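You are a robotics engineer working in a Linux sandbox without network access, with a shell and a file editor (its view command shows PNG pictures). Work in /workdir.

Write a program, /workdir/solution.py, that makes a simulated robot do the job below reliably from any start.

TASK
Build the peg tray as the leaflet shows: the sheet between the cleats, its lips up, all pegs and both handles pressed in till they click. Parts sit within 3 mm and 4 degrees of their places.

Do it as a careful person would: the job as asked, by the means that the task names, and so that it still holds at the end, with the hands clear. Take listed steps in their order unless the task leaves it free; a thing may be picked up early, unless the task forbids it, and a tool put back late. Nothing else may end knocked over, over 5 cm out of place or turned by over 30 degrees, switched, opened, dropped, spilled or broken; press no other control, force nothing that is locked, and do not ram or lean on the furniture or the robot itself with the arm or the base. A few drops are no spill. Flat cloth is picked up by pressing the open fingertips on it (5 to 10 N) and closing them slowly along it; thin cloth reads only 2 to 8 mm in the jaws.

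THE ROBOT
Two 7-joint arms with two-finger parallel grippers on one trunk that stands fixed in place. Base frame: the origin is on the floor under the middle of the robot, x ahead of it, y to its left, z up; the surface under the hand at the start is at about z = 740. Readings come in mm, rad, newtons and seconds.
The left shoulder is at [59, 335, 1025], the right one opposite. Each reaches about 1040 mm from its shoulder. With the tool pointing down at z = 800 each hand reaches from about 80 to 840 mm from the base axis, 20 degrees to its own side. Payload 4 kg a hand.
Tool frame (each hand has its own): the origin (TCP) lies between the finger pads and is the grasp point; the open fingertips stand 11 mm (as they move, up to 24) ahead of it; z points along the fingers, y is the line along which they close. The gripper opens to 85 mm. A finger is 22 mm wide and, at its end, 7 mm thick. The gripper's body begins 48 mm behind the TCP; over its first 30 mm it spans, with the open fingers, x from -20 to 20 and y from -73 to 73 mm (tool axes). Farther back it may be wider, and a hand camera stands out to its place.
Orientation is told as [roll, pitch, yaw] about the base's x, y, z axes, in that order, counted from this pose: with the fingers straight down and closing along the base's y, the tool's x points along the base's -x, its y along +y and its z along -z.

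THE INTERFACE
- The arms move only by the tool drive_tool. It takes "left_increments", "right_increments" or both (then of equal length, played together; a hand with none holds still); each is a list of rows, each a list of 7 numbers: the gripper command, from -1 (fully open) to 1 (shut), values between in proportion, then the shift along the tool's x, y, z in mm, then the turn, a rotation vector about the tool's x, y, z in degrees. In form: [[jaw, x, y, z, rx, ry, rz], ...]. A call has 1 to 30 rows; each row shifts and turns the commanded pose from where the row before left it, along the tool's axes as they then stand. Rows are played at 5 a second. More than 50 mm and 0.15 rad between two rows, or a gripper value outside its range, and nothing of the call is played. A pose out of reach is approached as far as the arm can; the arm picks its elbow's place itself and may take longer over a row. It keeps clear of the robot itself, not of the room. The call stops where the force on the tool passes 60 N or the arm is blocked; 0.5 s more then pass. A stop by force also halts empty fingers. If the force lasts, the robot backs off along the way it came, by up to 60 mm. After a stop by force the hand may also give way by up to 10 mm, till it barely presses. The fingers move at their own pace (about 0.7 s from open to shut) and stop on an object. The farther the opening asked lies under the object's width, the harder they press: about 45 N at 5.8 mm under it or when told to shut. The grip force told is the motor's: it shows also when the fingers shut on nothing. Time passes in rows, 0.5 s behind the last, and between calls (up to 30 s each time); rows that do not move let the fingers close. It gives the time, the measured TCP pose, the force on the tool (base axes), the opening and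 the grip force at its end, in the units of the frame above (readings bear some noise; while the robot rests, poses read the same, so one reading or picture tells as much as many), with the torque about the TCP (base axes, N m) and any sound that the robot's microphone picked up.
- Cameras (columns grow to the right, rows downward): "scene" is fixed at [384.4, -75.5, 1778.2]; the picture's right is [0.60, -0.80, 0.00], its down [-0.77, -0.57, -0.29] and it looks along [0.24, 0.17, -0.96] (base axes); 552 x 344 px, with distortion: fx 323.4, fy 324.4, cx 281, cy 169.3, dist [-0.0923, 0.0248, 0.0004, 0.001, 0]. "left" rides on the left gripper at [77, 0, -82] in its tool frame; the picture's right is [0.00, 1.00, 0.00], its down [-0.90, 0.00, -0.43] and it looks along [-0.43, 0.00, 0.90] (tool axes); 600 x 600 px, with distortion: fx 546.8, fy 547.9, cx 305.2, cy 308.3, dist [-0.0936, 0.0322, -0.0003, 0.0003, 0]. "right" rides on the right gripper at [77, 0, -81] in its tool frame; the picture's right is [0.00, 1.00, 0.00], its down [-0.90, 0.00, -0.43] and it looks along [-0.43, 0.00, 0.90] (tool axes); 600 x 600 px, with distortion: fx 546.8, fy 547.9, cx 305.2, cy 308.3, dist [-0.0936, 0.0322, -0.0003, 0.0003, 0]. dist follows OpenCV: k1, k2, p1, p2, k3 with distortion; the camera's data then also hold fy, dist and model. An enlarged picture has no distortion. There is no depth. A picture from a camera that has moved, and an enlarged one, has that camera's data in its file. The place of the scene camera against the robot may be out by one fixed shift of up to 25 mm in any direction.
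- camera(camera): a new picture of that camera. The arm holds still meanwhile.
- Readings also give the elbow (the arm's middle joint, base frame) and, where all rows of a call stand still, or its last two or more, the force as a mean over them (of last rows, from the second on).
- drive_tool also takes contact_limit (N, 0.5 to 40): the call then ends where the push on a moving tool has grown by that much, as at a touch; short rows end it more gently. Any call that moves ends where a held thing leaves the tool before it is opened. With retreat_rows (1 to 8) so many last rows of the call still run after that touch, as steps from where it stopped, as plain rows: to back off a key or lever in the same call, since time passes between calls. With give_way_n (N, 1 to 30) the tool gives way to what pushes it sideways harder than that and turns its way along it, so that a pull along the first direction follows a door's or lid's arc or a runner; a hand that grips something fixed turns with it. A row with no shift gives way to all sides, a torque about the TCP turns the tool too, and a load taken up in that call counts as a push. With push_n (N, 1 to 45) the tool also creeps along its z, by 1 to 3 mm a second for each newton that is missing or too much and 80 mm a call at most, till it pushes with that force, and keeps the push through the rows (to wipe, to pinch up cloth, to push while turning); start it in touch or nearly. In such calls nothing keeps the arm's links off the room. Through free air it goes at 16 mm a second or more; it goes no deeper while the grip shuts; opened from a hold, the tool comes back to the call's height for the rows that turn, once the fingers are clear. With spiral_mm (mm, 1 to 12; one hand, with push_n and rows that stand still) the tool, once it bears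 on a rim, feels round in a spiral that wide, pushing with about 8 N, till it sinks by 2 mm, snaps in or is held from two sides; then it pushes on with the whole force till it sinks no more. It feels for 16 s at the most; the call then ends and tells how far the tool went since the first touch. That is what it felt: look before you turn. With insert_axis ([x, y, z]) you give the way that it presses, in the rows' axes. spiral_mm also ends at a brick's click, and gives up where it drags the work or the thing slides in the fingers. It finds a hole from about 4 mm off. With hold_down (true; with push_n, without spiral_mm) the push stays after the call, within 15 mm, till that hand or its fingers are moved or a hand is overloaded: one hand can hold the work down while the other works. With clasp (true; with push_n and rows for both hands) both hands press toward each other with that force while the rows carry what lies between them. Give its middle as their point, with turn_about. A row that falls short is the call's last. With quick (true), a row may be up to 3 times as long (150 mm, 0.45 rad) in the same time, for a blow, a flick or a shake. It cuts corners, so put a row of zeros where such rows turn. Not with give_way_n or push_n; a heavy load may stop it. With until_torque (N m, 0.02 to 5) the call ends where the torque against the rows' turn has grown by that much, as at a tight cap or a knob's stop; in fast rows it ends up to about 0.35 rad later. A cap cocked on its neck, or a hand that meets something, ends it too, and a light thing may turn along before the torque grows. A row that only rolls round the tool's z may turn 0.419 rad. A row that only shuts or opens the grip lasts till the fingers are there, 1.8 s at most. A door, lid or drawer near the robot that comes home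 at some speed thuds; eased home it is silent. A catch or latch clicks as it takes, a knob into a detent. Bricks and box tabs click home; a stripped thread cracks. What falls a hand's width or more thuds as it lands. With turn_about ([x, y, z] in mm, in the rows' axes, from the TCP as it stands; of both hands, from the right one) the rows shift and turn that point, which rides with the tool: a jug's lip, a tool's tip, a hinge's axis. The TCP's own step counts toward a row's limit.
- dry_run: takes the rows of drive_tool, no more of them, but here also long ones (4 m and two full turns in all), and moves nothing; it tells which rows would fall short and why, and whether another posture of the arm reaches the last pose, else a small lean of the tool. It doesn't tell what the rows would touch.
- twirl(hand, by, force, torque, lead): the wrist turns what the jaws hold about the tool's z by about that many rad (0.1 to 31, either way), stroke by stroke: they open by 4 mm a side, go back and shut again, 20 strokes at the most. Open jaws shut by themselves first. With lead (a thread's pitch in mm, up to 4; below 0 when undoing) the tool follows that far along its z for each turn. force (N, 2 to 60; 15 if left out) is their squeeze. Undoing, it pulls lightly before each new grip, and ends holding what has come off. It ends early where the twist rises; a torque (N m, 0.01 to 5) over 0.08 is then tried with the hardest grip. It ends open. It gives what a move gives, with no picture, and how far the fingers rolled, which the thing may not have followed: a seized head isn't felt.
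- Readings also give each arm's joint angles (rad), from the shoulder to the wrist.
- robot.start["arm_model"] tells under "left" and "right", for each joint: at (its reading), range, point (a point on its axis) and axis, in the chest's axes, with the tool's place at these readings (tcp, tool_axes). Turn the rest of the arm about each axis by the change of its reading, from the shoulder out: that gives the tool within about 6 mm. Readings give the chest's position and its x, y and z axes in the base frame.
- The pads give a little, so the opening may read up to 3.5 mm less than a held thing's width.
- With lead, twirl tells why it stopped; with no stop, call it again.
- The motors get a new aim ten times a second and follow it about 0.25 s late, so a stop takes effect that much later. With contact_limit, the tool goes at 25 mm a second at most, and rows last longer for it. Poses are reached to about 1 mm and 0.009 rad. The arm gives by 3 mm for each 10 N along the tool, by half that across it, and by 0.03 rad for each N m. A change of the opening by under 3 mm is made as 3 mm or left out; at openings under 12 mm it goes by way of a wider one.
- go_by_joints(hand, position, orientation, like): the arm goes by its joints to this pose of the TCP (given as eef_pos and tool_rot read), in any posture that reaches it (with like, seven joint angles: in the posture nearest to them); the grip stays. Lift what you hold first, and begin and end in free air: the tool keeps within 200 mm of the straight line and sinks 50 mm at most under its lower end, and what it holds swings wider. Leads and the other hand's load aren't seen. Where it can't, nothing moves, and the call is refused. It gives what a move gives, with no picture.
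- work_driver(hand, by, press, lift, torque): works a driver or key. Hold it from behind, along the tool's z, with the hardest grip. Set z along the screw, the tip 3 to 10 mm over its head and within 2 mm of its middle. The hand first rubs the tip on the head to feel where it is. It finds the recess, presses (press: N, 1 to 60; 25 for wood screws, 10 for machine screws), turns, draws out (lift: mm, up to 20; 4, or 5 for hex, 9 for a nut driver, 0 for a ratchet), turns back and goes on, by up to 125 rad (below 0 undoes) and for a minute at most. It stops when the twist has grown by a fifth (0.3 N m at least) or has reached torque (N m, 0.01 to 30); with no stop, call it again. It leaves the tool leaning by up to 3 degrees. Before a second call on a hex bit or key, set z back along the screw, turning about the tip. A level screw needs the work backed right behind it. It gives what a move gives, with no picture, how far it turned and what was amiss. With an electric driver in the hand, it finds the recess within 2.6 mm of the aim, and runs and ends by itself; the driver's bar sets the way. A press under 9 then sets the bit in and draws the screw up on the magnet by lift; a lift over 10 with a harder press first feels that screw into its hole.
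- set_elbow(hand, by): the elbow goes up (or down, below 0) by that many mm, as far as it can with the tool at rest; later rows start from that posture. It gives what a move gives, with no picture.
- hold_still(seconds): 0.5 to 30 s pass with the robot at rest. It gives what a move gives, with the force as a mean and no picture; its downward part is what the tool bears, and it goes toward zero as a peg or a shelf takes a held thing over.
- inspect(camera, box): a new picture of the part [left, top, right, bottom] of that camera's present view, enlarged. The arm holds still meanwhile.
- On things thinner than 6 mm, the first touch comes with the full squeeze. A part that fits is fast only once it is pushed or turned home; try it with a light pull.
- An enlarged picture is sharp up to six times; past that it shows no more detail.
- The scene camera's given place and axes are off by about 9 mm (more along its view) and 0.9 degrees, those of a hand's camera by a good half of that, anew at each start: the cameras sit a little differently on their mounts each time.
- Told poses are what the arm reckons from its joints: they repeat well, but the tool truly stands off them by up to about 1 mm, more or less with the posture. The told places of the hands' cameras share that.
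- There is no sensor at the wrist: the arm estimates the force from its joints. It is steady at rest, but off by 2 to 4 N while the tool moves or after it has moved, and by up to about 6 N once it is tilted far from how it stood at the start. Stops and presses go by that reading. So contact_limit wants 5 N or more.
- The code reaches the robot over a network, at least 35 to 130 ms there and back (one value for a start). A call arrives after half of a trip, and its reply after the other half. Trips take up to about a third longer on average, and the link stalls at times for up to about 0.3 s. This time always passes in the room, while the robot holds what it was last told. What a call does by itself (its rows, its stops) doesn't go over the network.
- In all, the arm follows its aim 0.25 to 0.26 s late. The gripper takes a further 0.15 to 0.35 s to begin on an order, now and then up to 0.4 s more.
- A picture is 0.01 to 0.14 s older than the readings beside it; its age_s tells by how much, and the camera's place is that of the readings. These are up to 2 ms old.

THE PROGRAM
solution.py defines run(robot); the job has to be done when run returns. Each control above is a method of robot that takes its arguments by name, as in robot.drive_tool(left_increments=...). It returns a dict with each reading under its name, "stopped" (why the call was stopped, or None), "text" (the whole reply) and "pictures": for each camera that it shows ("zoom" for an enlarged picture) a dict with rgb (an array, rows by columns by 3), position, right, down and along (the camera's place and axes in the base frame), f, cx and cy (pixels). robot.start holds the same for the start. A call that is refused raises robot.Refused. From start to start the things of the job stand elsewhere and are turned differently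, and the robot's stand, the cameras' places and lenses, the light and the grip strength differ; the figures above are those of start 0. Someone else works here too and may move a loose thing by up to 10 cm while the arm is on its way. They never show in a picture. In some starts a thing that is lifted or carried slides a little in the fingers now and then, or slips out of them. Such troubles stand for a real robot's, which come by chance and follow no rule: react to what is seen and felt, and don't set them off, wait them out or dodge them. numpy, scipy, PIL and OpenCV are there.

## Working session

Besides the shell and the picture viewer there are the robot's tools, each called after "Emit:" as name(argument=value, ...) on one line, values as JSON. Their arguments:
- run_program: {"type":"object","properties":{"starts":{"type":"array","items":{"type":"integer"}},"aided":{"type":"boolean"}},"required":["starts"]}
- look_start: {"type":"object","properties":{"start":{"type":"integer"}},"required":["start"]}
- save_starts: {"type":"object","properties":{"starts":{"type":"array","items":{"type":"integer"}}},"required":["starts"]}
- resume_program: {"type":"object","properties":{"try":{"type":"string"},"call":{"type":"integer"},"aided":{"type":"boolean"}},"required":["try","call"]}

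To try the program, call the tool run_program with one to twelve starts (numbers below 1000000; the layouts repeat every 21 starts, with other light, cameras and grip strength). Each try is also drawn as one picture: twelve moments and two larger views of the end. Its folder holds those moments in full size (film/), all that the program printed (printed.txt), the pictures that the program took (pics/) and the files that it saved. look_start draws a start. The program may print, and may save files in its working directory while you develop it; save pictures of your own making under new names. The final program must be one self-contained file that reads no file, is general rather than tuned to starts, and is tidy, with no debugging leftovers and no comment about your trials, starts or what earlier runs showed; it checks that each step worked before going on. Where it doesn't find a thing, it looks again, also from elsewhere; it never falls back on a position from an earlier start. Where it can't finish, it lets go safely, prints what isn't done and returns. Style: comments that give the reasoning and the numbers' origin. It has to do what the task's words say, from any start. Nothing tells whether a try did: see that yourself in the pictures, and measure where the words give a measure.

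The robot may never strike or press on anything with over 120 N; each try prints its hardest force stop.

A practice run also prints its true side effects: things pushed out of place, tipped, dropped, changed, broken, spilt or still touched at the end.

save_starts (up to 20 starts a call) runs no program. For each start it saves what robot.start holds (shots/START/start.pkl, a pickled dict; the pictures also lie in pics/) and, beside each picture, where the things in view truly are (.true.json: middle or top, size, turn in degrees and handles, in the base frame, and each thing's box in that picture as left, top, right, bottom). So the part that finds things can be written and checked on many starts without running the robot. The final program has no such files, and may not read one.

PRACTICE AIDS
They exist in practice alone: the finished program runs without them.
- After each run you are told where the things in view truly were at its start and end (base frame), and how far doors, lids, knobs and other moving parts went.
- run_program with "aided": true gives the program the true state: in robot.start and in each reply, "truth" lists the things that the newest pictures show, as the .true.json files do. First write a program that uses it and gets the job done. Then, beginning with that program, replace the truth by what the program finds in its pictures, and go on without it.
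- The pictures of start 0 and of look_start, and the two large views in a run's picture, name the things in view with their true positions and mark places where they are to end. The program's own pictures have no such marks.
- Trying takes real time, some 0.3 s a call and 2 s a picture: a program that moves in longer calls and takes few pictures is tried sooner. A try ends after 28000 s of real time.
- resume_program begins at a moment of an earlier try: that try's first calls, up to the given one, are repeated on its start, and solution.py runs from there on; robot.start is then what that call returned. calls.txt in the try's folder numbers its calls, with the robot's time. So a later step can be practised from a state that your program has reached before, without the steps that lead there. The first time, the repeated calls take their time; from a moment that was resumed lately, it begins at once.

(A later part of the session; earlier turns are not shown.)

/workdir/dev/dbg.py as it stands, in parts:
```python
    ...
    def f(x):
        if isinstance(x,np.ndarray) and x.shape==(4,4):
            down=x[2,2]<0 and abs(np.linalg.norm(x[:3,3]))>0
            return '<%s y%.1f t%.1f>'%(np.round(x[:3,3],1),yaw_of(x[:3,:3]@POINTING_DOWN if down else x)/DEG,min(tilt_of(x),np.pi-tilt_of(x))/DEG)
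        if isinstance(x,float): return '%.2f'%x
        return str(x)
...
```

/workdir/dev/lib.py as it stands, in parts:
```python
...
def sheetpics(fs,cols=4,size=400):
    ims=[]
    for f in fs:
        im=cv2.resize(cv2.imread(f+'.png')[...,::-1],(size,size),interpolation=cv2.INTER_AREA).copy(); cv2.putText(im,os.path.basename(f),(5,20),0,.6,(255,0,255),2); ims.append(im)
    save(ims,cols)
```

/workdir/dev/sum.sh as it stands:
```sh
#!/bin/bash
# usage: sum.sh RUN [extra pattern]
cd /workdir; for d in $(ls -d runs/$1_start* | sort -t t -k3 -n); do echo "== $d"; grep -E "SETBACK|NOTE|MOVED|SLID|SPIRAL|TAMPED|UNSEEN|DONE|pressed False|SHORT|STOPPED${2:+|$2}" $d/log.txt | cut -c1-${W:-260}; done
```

Emit:
run_program(starts=[33,34,35,36,37,38,39,40,42,43,44,46], aided=true)

```text
start 33: the program ran to its end; ended at 680 s after 381 calls; force stops 0; side effects: none; picture: runs/034_start33/film.png
truly, at the start (base frame, mm): tray board middle [711.0, 255.0, 750.0], turned -92.0 degrees; facing sheet middle [738.0, 602.0, 749.0], turned 6.0 degrees; locating peg middle [555.0, -52.0, 761.0], turned -90.0 degrees; locating peg middle [555.0, -100.0, 761.0], turned -90.0 degrees; locating peg middle [555.0, -148.0, 761.0], turned -90.0 degrees; locating peg middle [605.0, -52.0, 761.0], turned -90.0 degrees; locating peg middle [605.0, -100.0, 761.0], turned -90.0 degrees; locating peg middle [605.0, -148.0, 761.0], turned -90.0 degrees; carrying handle middle [740.0, -65.0, 775.0], turned -90.0 degrees; carrying handle middle [740.0, -135.0, 775.0], turned -90.0 degrees
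truly, at the end (base frame, mm): tray board middle [712.0, 255.0, 750.0], turned -92.0 degrees; facing sheet middle [712.0, 255.0, 765.0], turned -92.0 degrees; locating peg middle [660.0, 157.0, 762.0], turned -61.0 degrees; locating peg middle [663.0, 257.0, 762.0], turned -61.0 degrees; locating peg middle [666.0, 357.0, 761.0], turned -46.0 degrees; locating peg middle [757.0, 154.0, 762.0], turned -71.0 degrees; locating peg middle [761.0, 254.0, 761.0], turned -53.0 degrees; locating peg middle [764.0, 353.0, 761.0], turned -50.0 degrees; carrying handle middle [716.0, 412.0, 775.0], turned -92.0 degrees; carrying handle middle [707.0, 98.0, 775.0], turned -92.0 degrees
The tray is built.

start 34: the program ran to its end; ended at 717 s after 370 calls; force stops 0; side effects: none; picture: runs/034_start34/film.png
truly, at the start (base frame, mm): tray board middle [719.0, 179.0, 750.0], turned 102.0 degrees; facing sheet middle [725.0, 514.0, 749.0], turned -14.0 degrees; locating peg middle [555.0, -52.0, 761.0], turned -90.0 degrees; locating peg middle [555.0, -100.0, 761.0], turned -90.0 degrees; locating peg middle [555.0, -148.0, 761.0], turned -90.0 degrees; locating peg middle [605.0, -52.0, 761.0], turned -90.0 degrees; locating peg middle [605.0, -100.0, 761.0], turned -90.0 degrees; locating peg middle [605.0, -148.0, 761.0], turned -90.0 degrees; carrying handle middle [740.0, -65.0, 775.0], turned -90.0 degrees; carrying handle middle [740.0, -135.0, 775.0], turned -90.0 degrees
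truly, at the end (base frame, mm): tray board middle [721.0, 179.0, 750.0], turned 102.0 degrees; facing sheet middle [721.0, 179.0, 765.0], turned -78.0 degrees; locating peg middle [694.0, 71.0, 761.0], turned -78.0 degrees; locating peg middle [673.0, 169.0, 762.0], turned -69.0 degrees; locating peg middle [651.0, 266.0, 761.0], turned -49.0 degrees; locating peg middle [790.0, 92.0, 761.0], turned -74.0 degrees; locating peg middle [769.0, 190.0, 761.0], turned -57.0 degrees; locating peg middle [747.0, 287.0, 761.0], turned -56.0 degrees; carrying handle middle [687.0, 333.0, 775.0], turned -78.0 degrees; carrying handle middle [754.0, 26.0, 775.0], turned -78.0 degrees
The tray is built.

start 35: the program ran to its end; ended at 693 s after 368 calls; force stops 0; side effects: none; picture: runs/034_start35/film.png
truly, at the start (base frame, mm): tray board middle [694.0, 180.0, 750.0], turned 7.0 degrees; facing sheet middle [692.0, 449.0, 749.0], turned 175.0 degrees; locating peg middle [555.0, -2.0, 761.0], turned -90.0 degrees; locating peg middle [555.0, -50.0, 761.0], turned -90.0 degrees; locating peg middle [555.0, -98.0, 761.0], turned -90.0 degrees; locating peg middle [605.0, -2.0, 761.0], turned -90.0 degrees; locating peg middle [605.0, -50.0, 761.0], turned -90.0 degrees; locating peg middle [605.0, -98.0, 761.0], turned -90.0 degrees; carrying handle middle [740.0, -15.0, 775.0], turned -90.0 degrees; carrying handle middle [740.0, -85.0, 775.0], turned -90.0 degrees
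truly, at the end (base frame, mm): tray board middle [695.0, 181.0, 750.0], turned 7.0 degrees; facing sheet middle [695.0, 181.0, 765.0], turned -173.0 degrees; locating peg middle [590.0, 218.0, 762.0], turned -72.0 degrees; locating peg middle [689.0, 230.0, 761.0], turned -67.0 degrees; locating peg middle [788.0, 241.0, 761.0], turned -55.0 degrees; locating peg middle [601.0, 121.0, 762.0], turned -81.0 degrees; locating peg middle [700.0, 132.0, 762.0], turned -69.0 degrees; locating peg middle [800.0, 144.0, 762.0], turned -64.0 degrees; carrying handle middle [851.0, 199.0, 775.0], turned 7.0 degrees; carrying handle middle [539.0, 163.0, 775.0], turned 7.0 degrees
The tray is built.

start 36: the program ran to its end; ended at 750 s after 393 calls; force stops 0; side effects: none; picture: runs/034_start36/film.png
truly, at the start (base frame, mm): tray board middle [737.0, 67.0, 750.0], turned 97.0 degrees; facing sheet middle [686.0, 496.0, 749.0], turned -44.0 degrees; locating peg middle [555.0, -152.0, 761.0], turned -90.0 degrees; locating peg middle [555.0, -200.0, 761.0], turned -90.0 degrees; locating peg middle [555.0, -248.0, 761.0], turned -90.0 degrees; locating peg middle [605.0, -152.0, 761.0], turned -90.0 degrees; locating peg middle [605.0, -200.0, 761.0], turned -90.0 degrees; locating peg middle [605.0, -248.0, 761.0], turned -90.0 degrees; carrying handle middle [740.0, -165.0, 775.0], turned -90.0 degrees; carrying handle middle [740.0, -235.0, 775.0], turned -90.0 degrees
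truly, at the end (base frame, mm): tray board middle [738.0, 67.0, 750.0], turned 97.0 degrees; facing sheet middle [739.0, 67.0, 765.0], turned -83.0 degrees; locating peg middle [702.0, -39.0, 761.0], turned -67.0 degrees; locating peg middle [690.0, 60.0, 761.0], turned -68.0 degrees; locating peg middle [677.0, 160.0, 761.0], turned -54.0 degrees; locating peg middle [800.0, -26.0, 761.0], turned -85.0 degrees; locating peg middle [787.0, 73.0, 761.0], turned -67.0 degrees; locating peg middle [774.0, 172.0, 761.0], turned -54.0 degrees; carrying handle middle [718.0, 222.0, 775.0], turned -83.0 degrees; carrying handle middle [758.0, -89.0, 775.0], turned -83.0 degrees
The tray is built.

start 37: the program ran to its end; ended at 762 s after 409 calls; force stops 0; side effects: none; picture: runs/034_start37/film.png
truly, at the start (base frame, mm): tray board middle [699.0, 248.0, 750.0], turned 7.0 degrees; facing sheet middle [698.0, 619.0, 749.0], turned 36.0 degrees; locating peg middle [555.0, -52.0, 761.0], turned -90.0 degrees; locating peg middle [555.0, -100.0, 761.0], turned -90.0 degrees; locating peg middle [555.0, -148.0, 761.0], turned -90.0 degrees; locating peg middle [605.0, -52.0, 761.0], turned -90.0 degrees; locating peg middle [605.0, -100.0, 761.0], turned -90.0 degrees; locating peg middle [605.0, -148.0, 761.0], turned -90.0 degrees; carrying handle middle [740.0, -65.0, 775.0], turned -90.0 degrees; carrying handle middle [740.0, -135.0, 775.0], turned -90.0 degrees
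truly, at the end (base frame, mm): tray board middle [699.0, 247.0, 750.0], turned 7.0 degrees; facing sheet middle [699.0, 247.0, 765.0], turned 7.0 degrees; locating peg middle [594.0, 283.0, 762.0], turned -53.0 degrees; locating peg middle [693.0, 295.0, 762.0], turned -50.0 degrees; locating peg middle [792.0, 308.0, 761.0], turned -52.0 degrees; locating peg middle [607.0, 185.0, 762.0], turned -64.0 degrees; locating peg middle [706.0, 198.0, 761.0], turned -62.0 degrees; locating peg middle [805.0, 211.0, 761.0], turned -62.0 degrees; carrying handle middle [855.0, 266.0, 775.0], turned 7.0 degrees; carrying handle middle [544.0, 227.0, 775.0], turned 7.0 degrees
The tray is built.

start 38: the program ran to its end; ended at 672 s after 375 calls; force stops 0; side effects: none; picture: runs/034_start38/film.png
truly, at the start (base frame, mm): tray board middle [686.0, 162.0, 750.0], turned -10.0 degrees; facing sheet middle [660.0, 575.0, 749.0], turned -112.0 degrees; locating peg middle [555.0, -2.0, 761.0], turned -90.0 degrees; locating peg middle [555.0, -50.0, 761.0], turned -90.0 degrees; locating peg middle [555.0, -98.0, 761.0], turned -90.0 degrees; locating peg middle [605.0, -2.0, 761.0], turned -90.0 degrees; locating peg middle [605.0, -50.0, 761.0], turned -90.0 degrees; locating peg middle [605.0, -98.0, 761.0], turned -90.0 degrees; carrying handle middle [740.0, -15.0, 775.0], turned -90.0 degrees; carrying handle middle [740.0, -85.0, 775.0], turned -90.0 degrees
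truly, at the end (base frame, mm): tray board middle [686.0, 162.0, 750.0], turned -10.0 degrees; facing sheet middle [687.0, 162.0, 765.0], turned 170.0 degrees; locating peg middle [776.0, 97.0, 761.0], turned -76.0 degrees; locating peg middle [678.0, 114.0, 761.0], turned -67.0 degrees; locating peg middle [579.0, 131.0, 762.0], turned -70.0 degrees; locating peg middle [793.0, 193.0, 761.0], turned -66.0 degrees; locating peg middle [695.0, 210.0, 761.0], turned -68.0 degrees; locating peg middle [596.0, 227.0, 761.0], turned -59.0 degrees; carrying handle middle [841.0, 135.0, 775.0], turned -10.0 degrees; carrying handle middle [532.0, 189.0, 775.0], turned -10.0 degrees
The tray is built.

start 39: the program ran to its end; ended at 426 s after 193 calls; force stops 0; side effects: none; picture: runs/034_start39/film.png
truly, at the start (base frame, mm): tray board middle [677.0, 202.0, 750.0], turned 71.0 degrees; facing sheet middle [709.0, 561.0, 749.0], turned -177.0 degrees; locating peg middle [555.0, -52.0, 761.0], turned -90.0 degrees; locating peg middle [555.0, -100.0, 761.0], turned -90.0 degrees; locating peg middle [555.0, -148.0, 761.0], turned -90.0 degrees; locating peg middle [605.0, -52.0, 761.0], turned -90.0 degrees; locating peg middle [605.0, -100.0, 761.0], turned -90.0 degrees; locating peg middle [605.0, -148.0, 761.0], turned -90.0 degrees; carrying handle middle [740.0, -65.0, 775.0], turned -90.0 degrees; carrying handle middle [740.0, -135.0, 775.0], turned -90.0 degrees
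truly, at the end (base frame, mm): tray board middle [830.0, 82.0, 750.0], turned 6.0 degrees; facing sheet middle [598.0, 542.0, 749.0], turned -109.0 degrees; locating peg middle [555.0, -52.0, 761.0], turned -90.0 degrees; locating peg middle [555.0, -100.0, 761.0], turned -90.0 degrees; locating peg middle [555.0, -148.0, 761.0], turned -90.0 degrees; locating peg middle [605.0, -52.0, 761.0], turned -90.0 degrees; locating peg middle [605.0, -100.0, 761.0], turned -90.0 degrees; locating peg middle [605.0, -148.0, 761.0], turned -90.0 degrees; carrying handle middle [740.0, -65.0, 775.0], turned -90.0 degrees; carrying handle middle [740.0, -135.0, 775.0], turned -90.0 degrees
sheet: it slipped out of the jaws
sheet: the board isn't where it was
sheet: the board isn't where it was
sheet: the board isn't where it was
sheet: the board isn't where it was
sheet: the board isn't where it was
sheet: the board isn't where it was
not done: sheet
The tray isn't finished.

start 40: the program ran to its end; ended at 677 s after 357 calls; force stops 0; side effects: none; picture: runs/034_start40/film.png
truly, at the start (base frame, mm): tray board middle [713.0, 188.0, 750.0], turned -61.0 degrees; facing sheet middle [667.0, 532.0, 749.0], turned -11.0 degrees; locating peg middle [555.0, -52.0, 761.0], turned -90.0 degrees; locating peg middle [555.0, -100.0, 761.0], turned -90.0 degrees; locating peg middle [555.0, -148.0, 761.0], turned -90.0 degrees; locating peg middle [605.0, -52.0, 761.0], turned -90.0 degrees; locating peg middle [605.0, -100.0, 761.0], turned -90.0 degrees; locating peg middle [605.0, -148.0, 761.0], turned -90.0 degrees; carrying handle middle [740.0, -65.0, 775.0], turned -90.0 degrees; carrying handle middle [740.0, -135.0, 775.0], turned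 -90.0 degrees
truly, at the end (base frame, mm): tray board middle [713.0, 187.0, 750.0], turned -61.0 degrees; facing sheet middle [713.0, 188.0, 765.0], turned -61.0 degrees; locating peg middle [718.0, 76.0, 761.0], turned -72.0 degrees; locating peg middle [670.0, 163.0, 761.0], turned -62.0 degrees; locating peg middle [621.0, 251.0, 761.0], turned -60.0 degrees; locating peg middle [804.0, 123.0, 761.0], turned -61.0 degrees; locating peg middle [755.0, 211.0, 761.0], turned -61.0 degrees; locating peg middle [707.0, 298.0, 761.0], turned -50.0 degrees; carrying handle middle [637.0, 325.0, 775.0], turned -61.0 degrees; carrying handle middle [788.0, 50.0, 775.0], turned -61.0 degrees
The tray is built.

start 42: the program ran to its end; ended at 734 s after 389 calls; force stops 0; side effects: none; picture: runs/034_start42/film.png
truly, at the start (base frame, mm): tray board middle [682.0, 187.0, 750.0], turned -110.0 degrees; facing sheet middle [685.0, 534.0, 749.0], turned 174.0 degrees; locating peg middle [555.0, -52.0, 761.0], turned -90.0 degrees; locating peg middle [555.0, -100.0, 761.0], turned -90.0 degrees; locating peg middle [555.0, -148.0, 761.0], turned -90.0 degrees; locating peg middle [605.0, -52.0, 761.0], turned -90.0 degrees; locating peg middle [605.0, -100.0, 761.0], turned -90.0 degrees; locating peg middle [605.0, -148.0, 761.0], turned -90.0 degrees; carrying handle middle [740.0, -65.0, 775.0], turned -90.0 degrees; carrying handle middle [740.0, -135.0, 775.0], turned -90.0 degrees
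truly, at the end (base frame, mm): tray board middle [683.0, 188.0, 750.0], turned -110.0 degrees; facing sheet middle [684.0, 188.0, 765.0], turned -111.0 degrees; locating peg middle [603.0, 111.0, 761.0], turned -67.0 degrees; locating peg middle [638.0, 205.0, 762.0], turned -59.0 degrees; locating peg middle [672.0, 299.0, 762.0], turned -49.0 degrees; locating peg middle [694.0, 77.0, 761.0], turned -69.0 degrees; locating peg middle [729.0, 171.0, 762.0], turned -59.0 degrees; locating peg middle [764.0, 265.0, 761.0], turned -59.0 degrees; carrying handle middle [738.0, 335.0, 775.0], turned -110.0 degrees; carrying handle middle [629.0, 41.0, 775.0], turned -110.0 degrees
The tray is built.

start 43: the program ran to its end; ended at 705 s after 376 calls; force stops 0; side effects: none; picture: runs/034_start43/film.png
truly, at the start (base frame, mm): tray board middle [651.0, 194.0, 750.0], turned -82.0 degrees; facing sheet middle [670.0, 601.0, 749.0], turned 67.0 degrees; locating peg middle [555.0, -52.0, 761.0], turned -90.0 degrees; locating peg middle [555.0, -100.0, 761.0], turned -90.0 degrees; locating peg middle [555.0, -148.0, 761.0], turned -90.0 degrees; locating peg middle [605.0, -52.0, 761.0], turned -90.0 degrees; locating peg middle [605.0, -100.0, 761.0], turned -90.0 degrees; locating peg middle [605.0, -148.0, 761.0], turned -90.0 degrees; carrying handle middle [740.0, -65.0, 775.0], turned -90.0 degrees; carrying handle middle [740.0, -135.0, 775.0], turned -90.0 degrees
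truly, at the end (base frame, mm): tray board middle [652.0, 194.0, 750.0], turned -82.0 degrees; facing sheet middle [651.0, 194.0, 765.0], turned -82.0 degrees; locating peg middle [617.0, 88.0, 761.0], turned -72.0 degrees; locating peg middle [603.0, 187.0, 762.0], turned -61.0 degrees; locating peg middle [589.0, 286.0, 762.0], turned -51.0 degrees; locating peg middle [714.0, 102.0, 761.0], turned -72.0 degrees; locating peg middle [700.0, 201.0, 762.0], turned -61.0 degrees; locating peg middle [686.0, 300.0, 761.0], turned -51.0 degrees; carrying handle middle [629.0, 349.0, 775.0], turned -82.0 degrees; carrying handle middle [674.0, 39.0, 775.0], turned -82.0 degrees
The tray is built.

start 44: the program ran to its end; ended at 791 s after 420 calls; force stops 0; side effects: none; picture: runs/034_start44/film.png
truly, at the start (base frame, mm): tray board middle [705.0, 181.0, 750.0], turned 1.0 degrees; facing sheet middle [738.0, 419.0, 749.0], turned -179.0 degrees; locating peg middle [555.0, -102.0, 761.0], turned -90.0 degrees; locating peg middle [555.0, -150.0, 761.0], turned -90.0 degrees; locating peg middle [555.0, -198.0, 761.0], turned -90.0 degrees; locating peg middle [605.0, -102.0, 761.0], turned -90.0 degrees; locating peg middle [605.0, -150.0, 761.0], turned -90.0 degrees; locating peg middle [605.0, -198.0, 761.0], turned -90.0 degrees; carrying handle middle [740.0, -115.0, 775.0], turned -90.0 degrees; carrying handle middle [740.0, -185.0, 775.0], turned -90.0 degrees
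truly, at the end (base frame, mm): tray board middle [705.0, 181.0, 750.0], turned 1.0 degrees; facing sheet middle [706.0, 181.0, 765.0], turned -179.0 degrees; locating peg middle [604.0, 228.0, 762.0], turned -59.0 degrees; locating peg middle [704.0, 230.0, 761.0], turned -57.0 degrees; locating peg middle [804.0, 232.0, 762.0], turned -51.0 degrees; locating peg middle [606.0, 130.0, 762.0], turned -69.0 degrees; locating peg middle [707.0, 132.0, 762.0], turned -68.0 degrees; locating peg middle [807.0, 134.0, 762.0], turned -66.0 degrees; carrying handle middle [862.0, 185.0, 775.0], turned 1.0 degrees; carrying handle middle [548.0, 178.0, 775.0], turned 1.0 degrees
The tray is built.

start 46: the program ran to its end; ended at 721 s after 380 calls; force stops 0; side effects: none; picture: runs/034_start46/film.png
truly, at the start (base frame, mm): tray board middle [669.0, 129.0, 750.0], turned -99.0 degrees; facing sheet middle [792.0, 478.0, 749.0], turned -1.0 degrees; locating peg middle [555.0, -102.0, 761.0], turned -90.0 degrees; locating peg middle [555.0, -150.0, 761.0], turned -90.0 degrees; locating peg middle [555.0, -198.0, 761.0], turned -90.0 degrees; locating peg middle [605.0, -102.0, 761.0], turned -90.0 degrees; locating peg middle [605.0, -150.0, 761.0], turned -90.0 degrees; locating peg middle [605.0, -198.0, 761.0], turned -90.0 degrees; carrying handle middle [740.0, -115.0, 775.0], turned -90.0 degrees; carrying handle middle [740.0, -185.0, 775.0], turned -90.0 degrees
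truly, at the end (base frame, mm): tray board middle [670.0, 128.0, 750.0], turned -99.0 degrees; facing sheet middle [670.0, 127.0, 765.0], turned 81.0 degrees; locating peg middle [605.0, 38.0, 762.0], turned -84.0 degrees; locating peg middle [621.0, 136.0, 762.0], turned -62.0 degrees; locating peg middle [638.0, 235.0, 762.0], turned -51.0 degrees; locating peg middle [702.0, 21.0, 762.0], turned -78.0 degrees; locating peg middle [718.0, 120.0, 761.0], turned -69.0 degrees; locating peg middle [734.0, 219.0, 761.0], turned -59.0 degrees; carrying handle middle [695.0, 283.0, 775.0], turned -100.0 degrees; carrying handle middle [644.0, -27.0, 775.0], turned -99.0 degrees
The tray is built.
```

```bash
cd /workdir; W=200 dev/sum.sh 034 | grep -v "^DONE"; cat runs/034_start39/log.txt | cut -c1-260 | head -50; sed -n 28,62p runs/034_start39/calls.txt | tr '\n' ';'
```

```text
== runs/034_start33
== runs/034_start34
== runs/034_start35
watched 2 mark 0.64 in seat <[-2.3  0.9 24.8] y-0.8 t1.7> slid <[-3.6  3.7  0.8] y-0.5 t1.8> SLID
== runs/034_start36
watched 2 mark 0.58 in seat <[-3.6 -1.6 27.6] y1.9 t6.9> slid <[-4.  -2.7  3.4] y1.9 t6.8> SLID
== runs/034_start37
watched 2 mark 0.65 in seat <[ 2.8 -1.6 24.6] y2.7 t1.1> slid <[ 4.2 -1.  -1. ] y2.5 t0.9> SLID
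pressed False 10.2/1,0,0 9.0/-1,1,1 9.0/0,2,6 8.6/0,1,8 7.7/3,4,11 6.6/1,3,11 6.3/-0,6,14 6.1/1,8,18 5.8/1,7,20 4.8/1,8,21 4.6/1,8,24 4.5/0,8,28 at <[ 4.9 -1.8  4.5] y0.6 t1.7>
watched 2 mark 0.68 in seat <[-3.5  3.7 29. ] y-3.4 t7.5> slid <[-5.   3.1  2.4] y-3.3 t8.0> SLID
== runs/034_start38
== runs/034_start39
      NOTE [44 drive_tool 118.1] stopped in row 19 (left hand): the held thing left the tool; the commanded pose is now the measured one
SETBACK sheet it slipped out of the jaws 44
      MOVED [45] tray board [679. 200. 750.] [830.  82. 750.] 6.00
      MOVED [45] facing sheet [592. 543. 774.] [689. 316. 749.] -86.00
SETBACK sheet the board isn't where it was 69
      MOVED [78] facing sheet [596. 542. 801.] [597. 542. 749.] -109.00
SETBACK sheet the board isn't where it was 93
      MOVED [102] facing sheet [596. 541. 801.] [597. 541. 749.] -109.00
SETBACK sheet the board isn't where it was 117
      MOVED [126] facing sheet [597. 541. 800.] [598. 542. 749.] -109.00
SETBACK sheet the board isn't where it was 141
      MOVED [150] facing sheet [596. 541. 801.] [597. 541. 749.] -109.00
SETBACK sheet the board isn't where it was 165
      MOVED [174] facing sheet [596. 541. 801.] [597. 542. 749.] -109.00
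SETBACK sheet the board isn't where it was 186
== runs/034_start40
== runs/034_start42
== runs/034_start43
== runs/034_start44
pressed False 13.7/0,-1,1 11.1/0,3,4 9.9/0,2,6 8.7/-1,2,8 at <[-0.1  0.1  8.7] y0.0 t0.2>
UNSEEN
pressed False 13.6/1,1,-0 10.5/1,0,2 9.8/-1,1,5 8.7/0,1,6 at <[-0.3  0.1  8.7] y-0.0 t0.6>
watched 2 mark 0.59 in seat <[-0.   0.1 26.3] y-0.2 t3.1> slid <[ 0.  -1.6  0. ] y0.0 t3.2> SLID
== runs/034_start46
calibrated right [-3.79  1.09 -2.49] [0.19 0.4  0.1 ] slip 0.89 rms 0.08 [10, 10, 8, 9, 5] <[677.1 201.  756. ] y71.2 t0.0>
calibrated left [-2.23  6.66 -9.72] [0.06 0.41 0.27] slip 0.57 rms 0.07 [10, 10, 9, 10, 4] <[676.3 200.6 756. ] y71.0 t0.0>
sheet <[709. 560. 740.] y2.5 t0.0> plan left <[-2.  94.  26.9] y180.0 t5.0> 0
   felt l 99.60 <[703.1 653.8 766.3] y-177.5 t4.9> aim-err [0. 0. 0.] F [2.2, 0.1, 2.7] o 25.30 ["stopped in row 9 (left hand): the force on the tool changed by as much as was asked; the commanded pose now lies on the row's line, as far along as the tool got"]
depth [ 0.31 -0.   -0.57]
   lifted 55 29.6 l 104.10 <[703.  653.7 821.6] y-177.5 t4.8> aim-err [-0.05 -0.05 -0.35] F [1.7, -0.1, -2.9] o 2.50 
      NOTE [44 drive_tool 118.1] stopped in row 19 (left hand): the held thing left the tool; the commanded pose is now the measured one
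SETBACK sheet it slipped out of the jaws 44
      MOVED [45] tray board [679. 200. 750.] [830.  82. 750.] 6.00
      MOVED [45] facing sheet [592. 543. 774.] [689. 316. 749.] -86.00
sheet <[689.4 315.6 740. ] y94.4 t0.0> plan left <[ 0. 94. 26.] y180.0 t0.0> 0
   felt l 157.20 <[596.3 308.6 765.4] y-85.6 t0.2> aim-err [0. 0. 0.] F [0.6, 1.5, 2.6] o 25.30 ["stopped in row 8 (left hand): the force on the tool changed by as much as was asked; the commanded pose now lies on the row's line, as far along as the tool got"]
depth [ 0.67  0.16 -0.6 ]
   lifted 55 29.1 l 162.00 <[595.  308.4 821.1] y-85.6 t0.4> aim-err [-0.65 -0.1  -0.15] F [2.4, 1.2, -2.5] o 2.10 
SETBACK sheet the board isn't where it was 69
      MOVED [78] facing sheet [596. 542. 801.] [597. 542. 749.] -109.00
sheet <[597.2 541.  740. ] y71.0 t0.0> plan left <[ 0. 94. 26.] y180.0 t0.0> 0
   felt l 208.20 <[508.3 572.1 765.3] y-109.1 t0.4> aim-err [0. 0. 0.] F [1.4, 0.8, 1.8] o 25.30 ["stopped in row 8 (left hand): the force on the tool changed by as much as was asked; the commanded pose now lies on the row's line, as far along as the tool got"
depth [-0.02  0.57 -0.7 ]
   lifted 55 29.1 l 212.90 <[508.1 571.9 820.9] y-109.1 t0.2> aim-err [-0.1 -0.1 -0.2] F [1.7, 1.2, -0.9] o 2.10 
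SETBACK sheet the board isn't where it was 93
      MOVED [102] facing sheet [596. 541. 801.] [597. 541. 749.] -109.00
sheet <[597.2 540.3 740. ] y70.8 t0.0> plan left <[ 0. 94. 26.] y180.0 t0.0> 0
   felt l 256.00 <[509.2 570.7 765.5] y-109.1 t0.3> aim-err [0. 0. 0.] F [1.9, 0.5, 2.9] o 25.30 ["stopped in row 8 (left hand): the force on the tool changed by as much as was asked; the commanded pose now lies on the row's line, as far along as the tool got"
depth [ 0.78 -0.51 -0.5 ]
   lifted 55 29.5 l 260.70 <[508.8 571.  821.5] y-109.0 t0.3> aim-err [-0.2   0.15  0.  ] F [2.4, 1.4, -1.3] o 2.10 
SETBACK sheet the board isn't where it was 117
      MOVED [126] facing sheet [597. 541. 800.] [598. 542. 749.] -109.00
sheet <[597.8 540.3 740. ] y71.0 t0.0> plan left <[ 0. 94. 26.] y180.0 t0.0> 0
   felt l 302.90 <[509.3 571.  765.4] y-109.1 t0.2> aim-err [0. 0. 0.] F [1.3, 0.1, 3.0] o 25.60 ["stopped in row 8 (left hand): the force on the tool changed by as much as was asked; the commanded pose now lies on the row's line, as far along as the tool got"
depth [ 0.37  0.03 -0.6 ]
   lifted 55 29.5 l 307.70 <[508.7 570.8 821.4] y-109.1 t0.3> aim-err [-0.3 -0.1  0. ] F [2.2, -0.2, -1.9] o 2.10 
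SETBACK sheet the board isn't where it was 141
      MOVED [150] facing sheet [596. 541. 801.] [597. 541. 749.] -109.00
sheet <[597.1 539.8 740. ] y71.0 t0.0> plan left <[ 0. 94. 26.] y180.0 t0.0> 0
   felt l 350.60 <[508.8 570.7 765.7] y-109.0 t0.4> aim-err [0. 0. 0.] F [0.9, 1.0, 2.6] o 24.90 ["stopped in row 8 (left hand): the force on the tool changed by as much as was asked; the commanded pose now lies on the row's line, as far along as the tool got"
depth [ 0.56  0.28 -0.3 ]
   lifted 55 29.7 l 355.10 <[507.9 571.2 821.3] y-109.0 t0.3> aim-err [-0.45  0.25 -0.2 ] F [1.2, 0.6, -2.0] o 2.10 
SETBACK sheet the board isn't where it was 165
      MOVED [174] facing sheet [596. 541. 801.] [597. 542. 749.] -109.00
sheet <[597.4 541.  740. ] y70.9 t0.0> plan left <[ 0. 94. 26.] y180.0 t0.0> 0
   felt l 395.20 <[509.  571.6 765.5] y-109.2 t0.0> aim-err [0. 0. 0.] F [2.3, 1.1, 3.0] o 25.60 ["stopped in row 8 (left hand): the force on the tool changed by as much as was asked; the commanded pose now lies on the row's line, as far along as the tool got"
depth [ 0.44 -0.08 -0.5 ]
   lifted 55 29.6 l 399.90 <[509.  571.  821.7] y-109.2 t0.5> aim-err [-0.  -0.3  0.1] F [2.4, 1.4, -3.3] o 2.10 
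SETBACK sheet the board isn't where it was 186
DONE False 426.10 {'go_by_joints': [10, 49.2], 'drive_tool': [140, 364.2], 'camera': [43, 79.0]} 53.09
28 74.2 s camera;29 84.8 s drive_tool;30 84.9 s camera;31 89.1 s drive_tool;32 91.7 s drive_tool;33 91.9 s camera;34 93.8 s drive_tool;35 94.9 s drive_tool;36 97.1 s drive_tool;37 99.6 s drive_tool;38 100.7 s drive_tool;39 101.9 s drive_tool;40 104.1 s drive_tool;41 109.6 s drive_tool;42 113.5 s drive_tool;43 113.6 s camera;44 118.1 s drive_tool;45 118.3 s camera;46 119.5 s drive_tool;47 121.2 s drive_tool;48 122.4 s drive_tool;49 128.4 s go_by_joints;50 130.0 s drive_tool;51 132.9 s drive_tool;52 133.1 s camera;53 136.8 s drive_tool;54 137.0 s camera;55 141.5 s drive_tool;56 141.6 s camera;57 145.5 s drive_tool;58 149.6 s drive_tool;59 149.7 s camera;60 151.6 s drive_tool;61 152.7 s drive_tool;62 154.9 s drive_tool;
```

View /workdir/runs/034_start39/film.png

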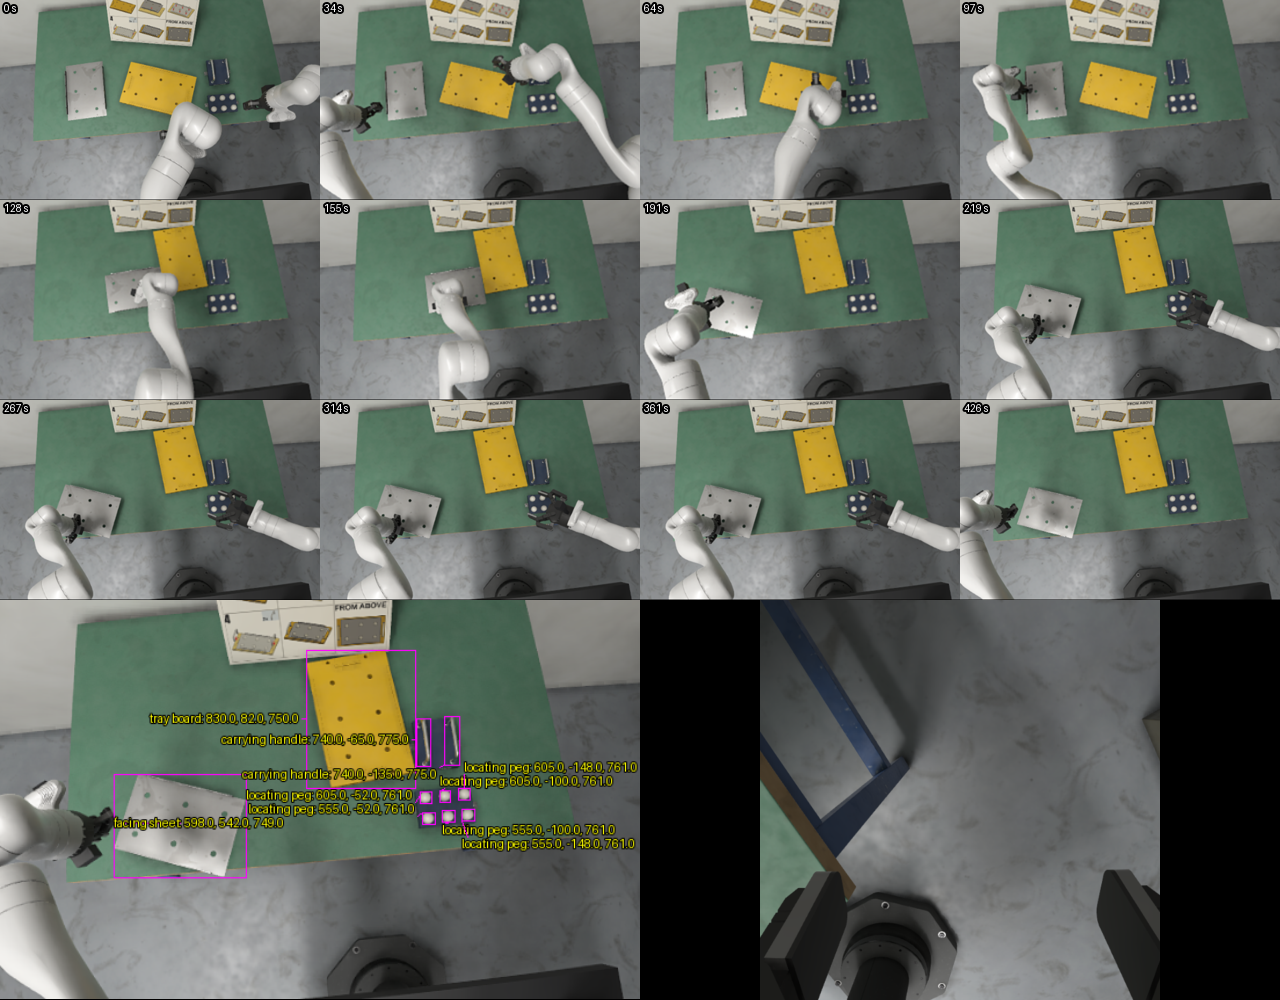

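```bash
cd /workdir; export OMP_NUM_THREADS=1; ls runs/034_start39 runs/034_start39/film; ls runs/034_start39/pics | grep png | tr '\n' ' ' | cut -c1-600; python3 - <<'E'
exec(open('/workdir/dev/lib.py').read())
fs=sorted(f[:-4] for f in glob.glob('/workdir/runs/034_start39/pics/0[4-6]*.png'))
print(fs); sheetpics(fs[:6],3,600)
E
grep -h "lifted" runs/03[34]*/log.txt | cut -c1-150 | awk '{print $2,$3,$NF}' | tr '\n' ';'; grep -h "droop" runs/03[34]*/log.txt | grep -o "droop [-0-9.]*" | tr '\n' ' '
```

```text
runs/034_start39:
calls.txt
film
film.png
log.txt
pics
printed.txt
solution.py
state.pkl

runs/034_start39/film:
00_0s.png
01_34s.png
02_64s.png
03_97s.png
04_128s.png
05_155s.png
06_191s.png
07_219s.png
08_267s.png
09_314s.png
10_361s.png
11_426s.png
000_left.png 000_right.png 000_scene.png 005_right.png 007_right.png 010_right.png 012_right.png 015_right.png 017_right.png 020_right.png 022_right.png 026_left.png 029_left.png 031_left.png 034_left.png 036_left.png 039_left.png 043_left.png 056_right.png 058_scene.png 066_left.png 069_left.png 071_left.png 075_left.png 087_right.png 088_scene.png 098_left.png 101_left.png 115_right.png 116_scene.png 125_left.png 128_left.png 142_right.png 143_scene.png 152_left.png 155_left.png 169_right.png 170_scene.png 179_left.png 182_left.png 195_right.png 196_scene.png 205_left.png 208_left.png 218_ri
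['/workdir/runs/034_start39/pics/043_left', '/workdir/runs/034_start39/pics/056_right', '/workdir/runs/034_start39/pics/058_scene', '/workdir/runs/034_start39/pics/066_left', '/workdir/runs/034_start39/pics/069_left']
55 27.6 2.00;55 26.6 2.10;55 23.5 2.30;55 30.0 2.00;55 29.5 2.40;55 25.1 2.30;55 23.2 2.40;55 33.4 2.20;55 33.7 2.20;55 36.8 1.90;55 21.6 2.40;55 24.0 2.30;55 24.3 2.40;55 33.8 2.10;55 34.0 2.10;55 26.5 2.00;55 39.0 2.00;55 25.6 1.90;55 29.6 2.50;55 29.1 2.10;55 29.1 2.10;55 29.5 2.10;55 29.5 2.10;55 29.7 2.10;55 29.6 2.10;55 38.2 2.40;55 24.7 2.30;55 30.3 2.10;55 29.5 2.40;55 26.0 2.40;droop -1.70 droop -1.46 droop 1.77 droop 1.79 droop 2.80 droop 1.76 droop 1.42 droop 1.29 droop -1.77 droop -1.65 droop 2.27 droop 1.85 droop 1.96 droop -3.11 droop -1.65 droop -1.52 droop -1.37 droop -1.51 droop -2.13 droop -1.99 droop -1.60 droop -1.77 droop -1.98 droop -1.91 droop 3.23 droop 2.06 droop 1.75 droop 2.03 droop 2.39 droop 1.97 droop 2.00 droop 1.96 droop 1.98 droop 1.64 droop -2.02 droop -1.74 droop 1.60 droop 1.46 droop -1.94 droop -1.69 droop -1.73 droop -1.63 droop -1.75 droop -1.70 droop 1.77 droop 1.67 droop 1.74 droop 1.36 droop 1.32 droop 1.29 droop 1.32 droop 1.07 droop 1.09 droop 1.89 droop 1.81 droop 1.83 droop 1.83 droop 1.62 droop 1.75 droop -1.82 droop -1.62 droop -2.31 droop -1.81 droop -1.84 droop -2.11 droop -1.86 droop 1.70 droop 1.65 droop 1.56 droop 1.57 droop 1.41 droop 1.43 droop 1.72 droop 1.52 droop 1.51 droop 2.42 droop 1.98 droop 1.92 droop 2.22 
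```

View /tmp/a.png

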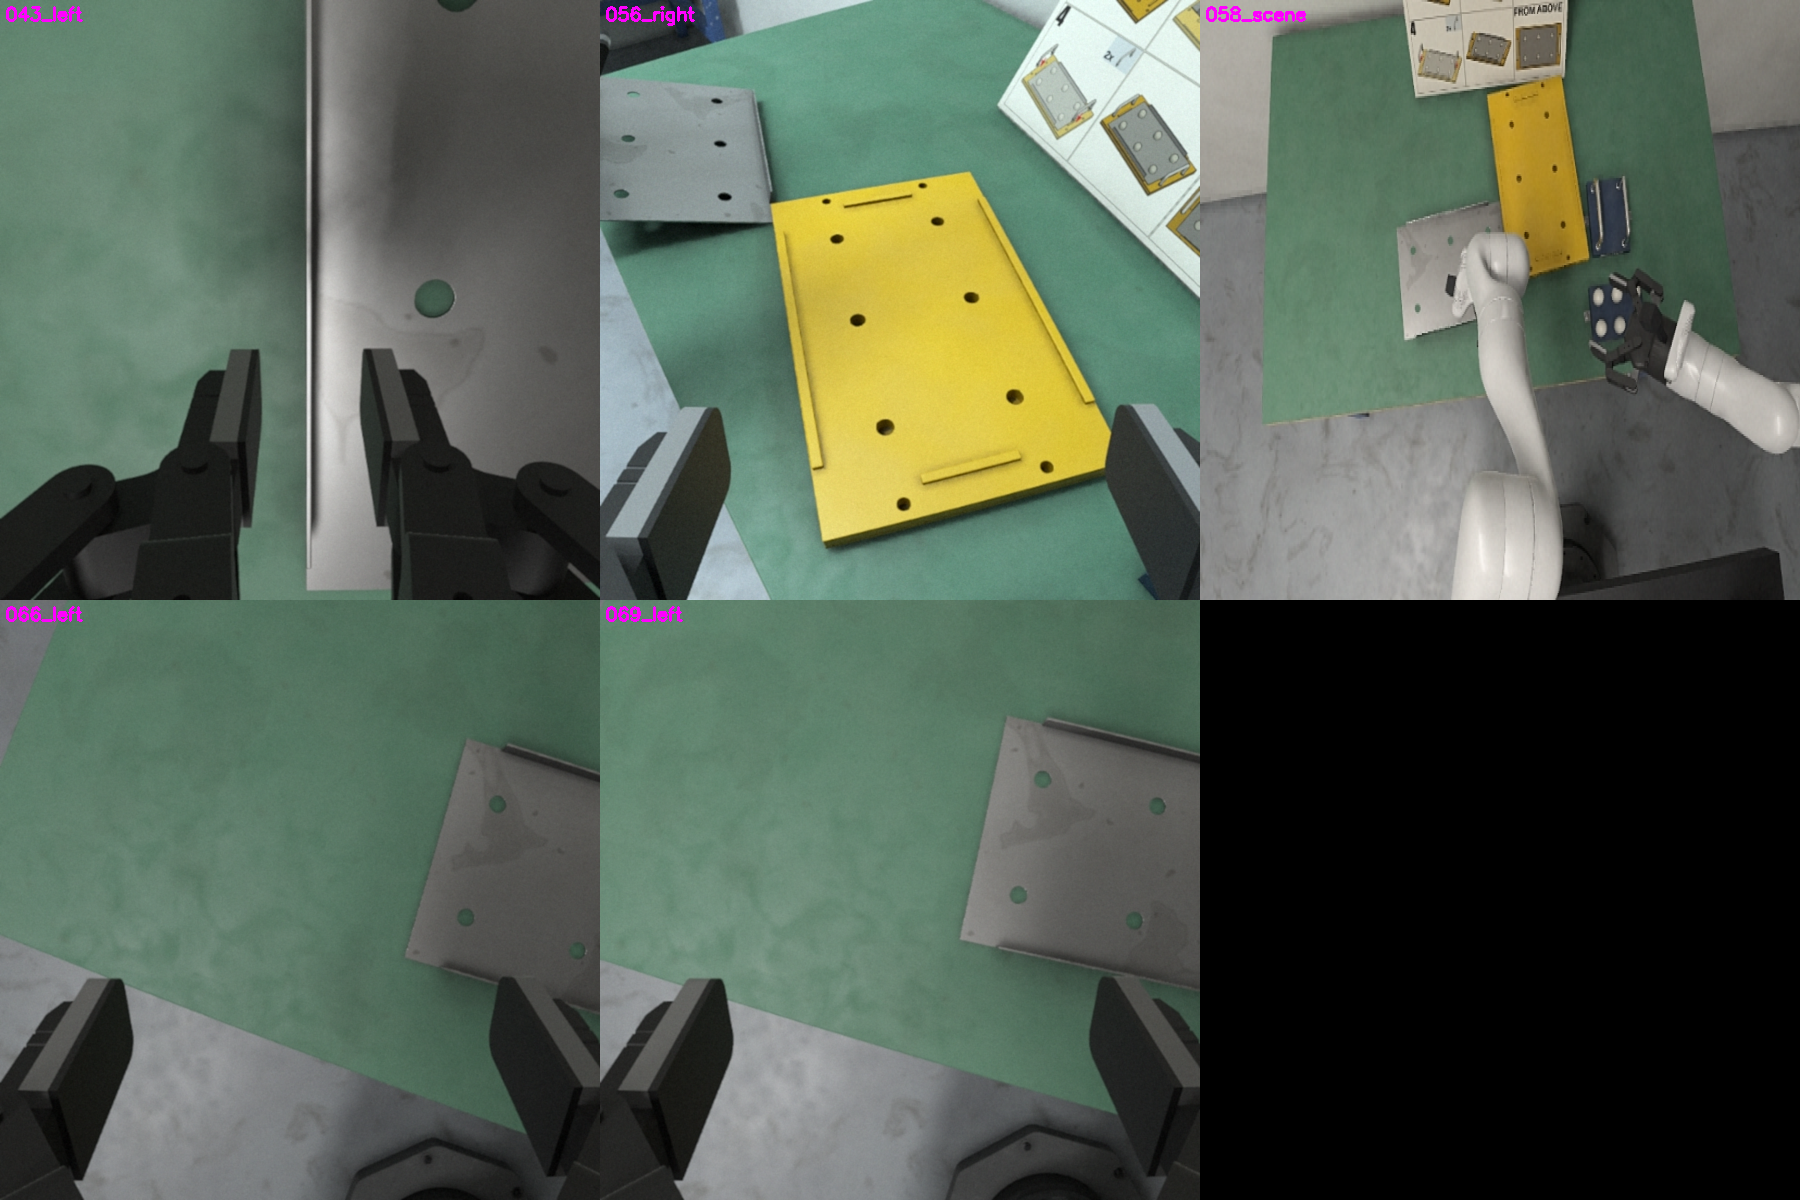

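```bash
cd /workdir; cat > solution.py <<'E'
def run(robot):
    print({k:v for k,v in robot.start.items() if k.startswith('left')})
    r=robot.camera(camera='left'); print([t for t in r.get('truth',[]) if 'sheet' in t['name']], r['left_opening'])
    robot.camera(camera='right')
E
```

```text
(no output)
```

Emit:
resume_program(try="034_start39", call=41, aided=true)

```text
start 39: the program crashed; ended at 110 s after 1 calls; force stops 0; side effects: pt sheet is still touched; picture: runs/035_start39/film.png
truly, at the start (base frame, mm): tray board middle [677.0, 202.0, 750.0], turned 71.0 degrees; facing sheet middle [709.0, 561.0, 749.0], turned -177.0 degrees; locating peg middle [555.0, -52.0, 761.0], turned -90.0 degrees; locating peg middle [555.0, -100.0, 761.0], turned -90.0 degrees; locating peg middle [555.0, -148.0, 761.0], turned -90.0 degrees; locating peg middle [605.0, -52.0, 761.0], turned -90.0 degrees; locating peg middle [605.0, -100.0, 761.0], turned -90.0 degrees; locating peg middle [605.0, -148.0, 761.0], turned -90.0 degrees; carrying handle middle [740.0, -65.0, 775.0], turned -90.0 degrees; carrying handle middle [740.0, -135.0, 775.0], turned -90.0 degrees
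truly, at the end (base frame, mm): tray board middle [679.0, 201.0, 750.0], turned 70.0 degrees; facing sheet middle [592.0, 543.0, 774.0], turned -109.0 degrees; locating peg middle [555.0, -52.0, 761.0], turned -90.0 degrees; locating peg middle [555.0, -100.0, 761.0], turned -90.0 degrees; locating peg middle [555.0, -148.0, 761.0], turned -90.0 degrees; locating peg middle [605.0, -52.0, 761.0], turned -90.0 degrees; locating peg middle [605.0, -100.0, 761.0], turned -90.0 degrees; locating peg middle [605.0, -148.0, 761.0], turned -90.0 degrees; carrying handle middle [740.0, -65.0, 775.0], turned -90.0 degrees; carrying handle middle [740.0, -135.0, 775.0], turned -90.0 degrees
{'left_eef_pos': [506.0, 569.8, 821.8], 'left_tool_rot': [0.004, 0.087, -1.908], 'left_contact_force': [-0.5, 3.1, -0.3], 'left_moment': [-0.15, 0.5, -0.25], 'left_opening': 4.0, 'left_grasp_force': 31.0, 'left_joint angles': [-0.298, 0.684, 0.253, 1.686, -0.154, 0.726, -0.63], 'left_elbow': [313.0, 414.0, 1350.1], "left joints allow a turn about the tool's z of": [4.712, -3.142]}
Traceback (most recent call last):
  File "solution.py", line 3, in run
    r=robot.camera(camera='left'); print([t for t in r.get('truth',[]) if 'sheet' in t['name']], r['left_opening'])
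                                                                                                 ~^^^^^^^^^^^^^^^^
KeyError: 'left_opening'
```

Emit:
resume_program(try="034_start39", call=40, aided=true)

```text
start 39: the program crashed; ended at 104 s after 1 calls; force stops 0; side effects: pt sheet is still touched; picture: runs/036_start39/film.png
truly, at the start (base frame, mm): tray board middle [677.0, 202.0, 750.0], turned 71.0 degrees; facing sheet middle [709.0, 561.0, 749.0], turned -177.0 degrees; locating peg middle [555.0, -52.0, 761.0], turned -90.0 degrees; locating peg middle [555.0, -100.0, 761.0], turned -90.0 degrees; locating peg middle [555.0, -148.0, 761.0], turned -90.0 degrees; locating peg middle [605.0, -52.0, 761.0], turned -90.0 degrees; locating peg middle [605.0, -100.0, 761.0], turned -90.0 degrees; locating peg middle [605.0, -148.0, 761.0], turned -90.0 degrees; carrying handle middle [740.0, -65.0, 775.0], turned -90.0 degrees; carrying handle middle [740.0, -135.0, 775.0], turned -90.0 degrees
truly, at the end (base frame, mm): tray board middle [677.0, 202.0, 750.0], turned 71.0 degrees; facing sheet middle [709.0, 561.0, 800.0], turned -177.0 degrees; locating peg middle [555.0, -52.0, 761.0], turned -90.0 degrees; locating peg middle [555.0, -100.0, 761.0], turned -90.0 degrees; locating peg middle [555.0, -148.0, 761.0], turned -90.0 degrees; locating peg middle [605.0, -52.0, 761.0], turned -90.0 degrees; locating peg middle [605.0, -100.0, 761.0], turned -90.0 degrees; locating peg middle [605.0, -148.0, 761.0], turned -90.0 degrees; carrying handle middle [740.0, -65.0, 775.0], turned -90.0 degrees; carrying handle middle [740.0, -135.0, 775.0], turned -90.0 degrees
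{'left_eef_pos': [702.9, 653.6, 821.5], 'left_tool_rot': [0.002, 0.084, -3.098], 'left_contact_force': [1.7, -0.1, -2.9], 'left_moment': [0.35, 0.18, 0.02], 'left_opening': 2.5, 'left_grasp_force': 29.1, 'left_joint angles': [-0.513, 1.176, -0.117, 0.583, 0.075, 1.309, 0.41], 'left_elbow': [396.0, 525.0, 1187.1], "left joints allow a turn about the tool's z of": [2.793, -3.665]}
Traceback (most recent call last):
  File "solution.py", line 3, in run
    r=robot.camera(camera='left'); print([t for t in r.get('truth',[]) if 'sheet' in t['name']], r['left_opening'])
                                                                                                 ~^^^^^^^^^^^^^^^^
KeyError: 'left_opening'
```

```bash
cd /workdir; for f in runs/*/log.txt; do awk -v f=$f '/lifted [0-9]+ [0-9]/{l=$2" "$3" o="$NF} /droop/{ if(l!=""){match($0,/droop [-0-9.]*/); print l, substr($0,RSTART,RLENGTH), f; l=""}}' $f; done | sort -k2 -n | awk '!s[$2 $4 $5]++' | head -24; grep -l "sheet it slipped" runs/*/log.txt | tr '\n' ' '; grep -h "lifted" runs/*/printed.txt | head -20 | cut -c1-200
```

```text
113 19.2 o=5.30 droop -2.80 runs/030_start6/log.txt
116 19.8 o=5.50 droop 2.95 runs/031_start6/log.txt
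116 20.0 o=6.00 droop 3.07 runs/032_start6/log.txt
116 20.1 o=5.50 droop 3.52 runs/021_start6/log.txt
116 20.2 o=6.00 droop 3.21 runs/030_start6/log.txt
55 21.4 o=2.40 droop 3.67 runs/022_start31/log.txt
72 21.4 o=3.60 droop -3.39 runs/021_start12/log.txt
55 21.6 o=2.40 droop 3.23 runs/033_start31/log.txt
65 22.6 o=2.60 droop -3.50 runs/022_start25/log.txt
55 23.2 o=2.40 droop -3.11 runs/033_start28/log.txt
55 23.5 o=2.30 droop 1.51 runs/031_start3/log.txt
55 23.5 o=2.30 droop 2.80 runs/033_start23/log.txt
55 23.5 o=2.40 droop -2.42 runs/030_start5/log.txt
55 23.6 o=2.30 droop 1.65 runs/030_start3/log.txt
55 23.6 o=2.30 droop 2.55 runs/022_start23/log.txt
55 23.6 o=2.30 droop 2.71 runs/032_start3/log.txt
55 23.9 o=2.30 droop 2.59 runs/028_start23/log.txt
55 23.9 o=2.30 droop 2.87 runs/022_start32/log.txt
55 24.0 o=2.30 droop 2.39 runs/033_start32/log.txt
55 24.0 o=2.40 droop -2.02 runs/022_start28/log.txt
55 24.0 o=2.50 droop 2.13 runs/021_start16/log.txt
55 24.3 o=2.40 droop -2.02 runs/034_start33/log.txt
55 24.3 o=2.40 droop 1.93 runs/021_start13/log.txt
55 24.7 o=2.30 droop -2.31 runs/034_start42/log.txt
runs/033_start27/log.txt runs/034_start39/log.txt    lifted l 88.30 <[674.7 439.5 825. ] y-5.7 t0.1> aim-err [-0.19  0.78 -0.  ] F [1.1, -1.1, -3.0] o 2.30 
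   lifted l 89.80 <[736.9 546.1 826.9] y20.4 t5.1> aim-err [ 0.3  -0.05  1.03] F [0.9, -1.0, -2.4] o 4.00 
   lifted l 86.40 <[674.4 439.6 791.3] y-5.9 t0.2> aim-err [-0.27  0.63 -0.2 ] F [1.8, -1.9, -3.0] o 1.90 
   lifted l 88.40 <[674.4 439.1 832. ] y-5.9 t0.2> aim-err [-0.27  0.13  0.5 ] F [0.5, -1.6, -2.3] o 1.90 
   lifted l 86.60 <[736.9 546.  792.8] y20.5 t4.9> aim-err [ 0.42 -0.17  0.43] F [-0.4, -0.2, -2.3] o 2.50 
   lifted l 88.60 <[736.4 545.7 833. ] y20.6 t4.9> aim-err [-0.08 -0.47  0.63] F [-1.1, -1.0, -4.6] o 2.50 
```

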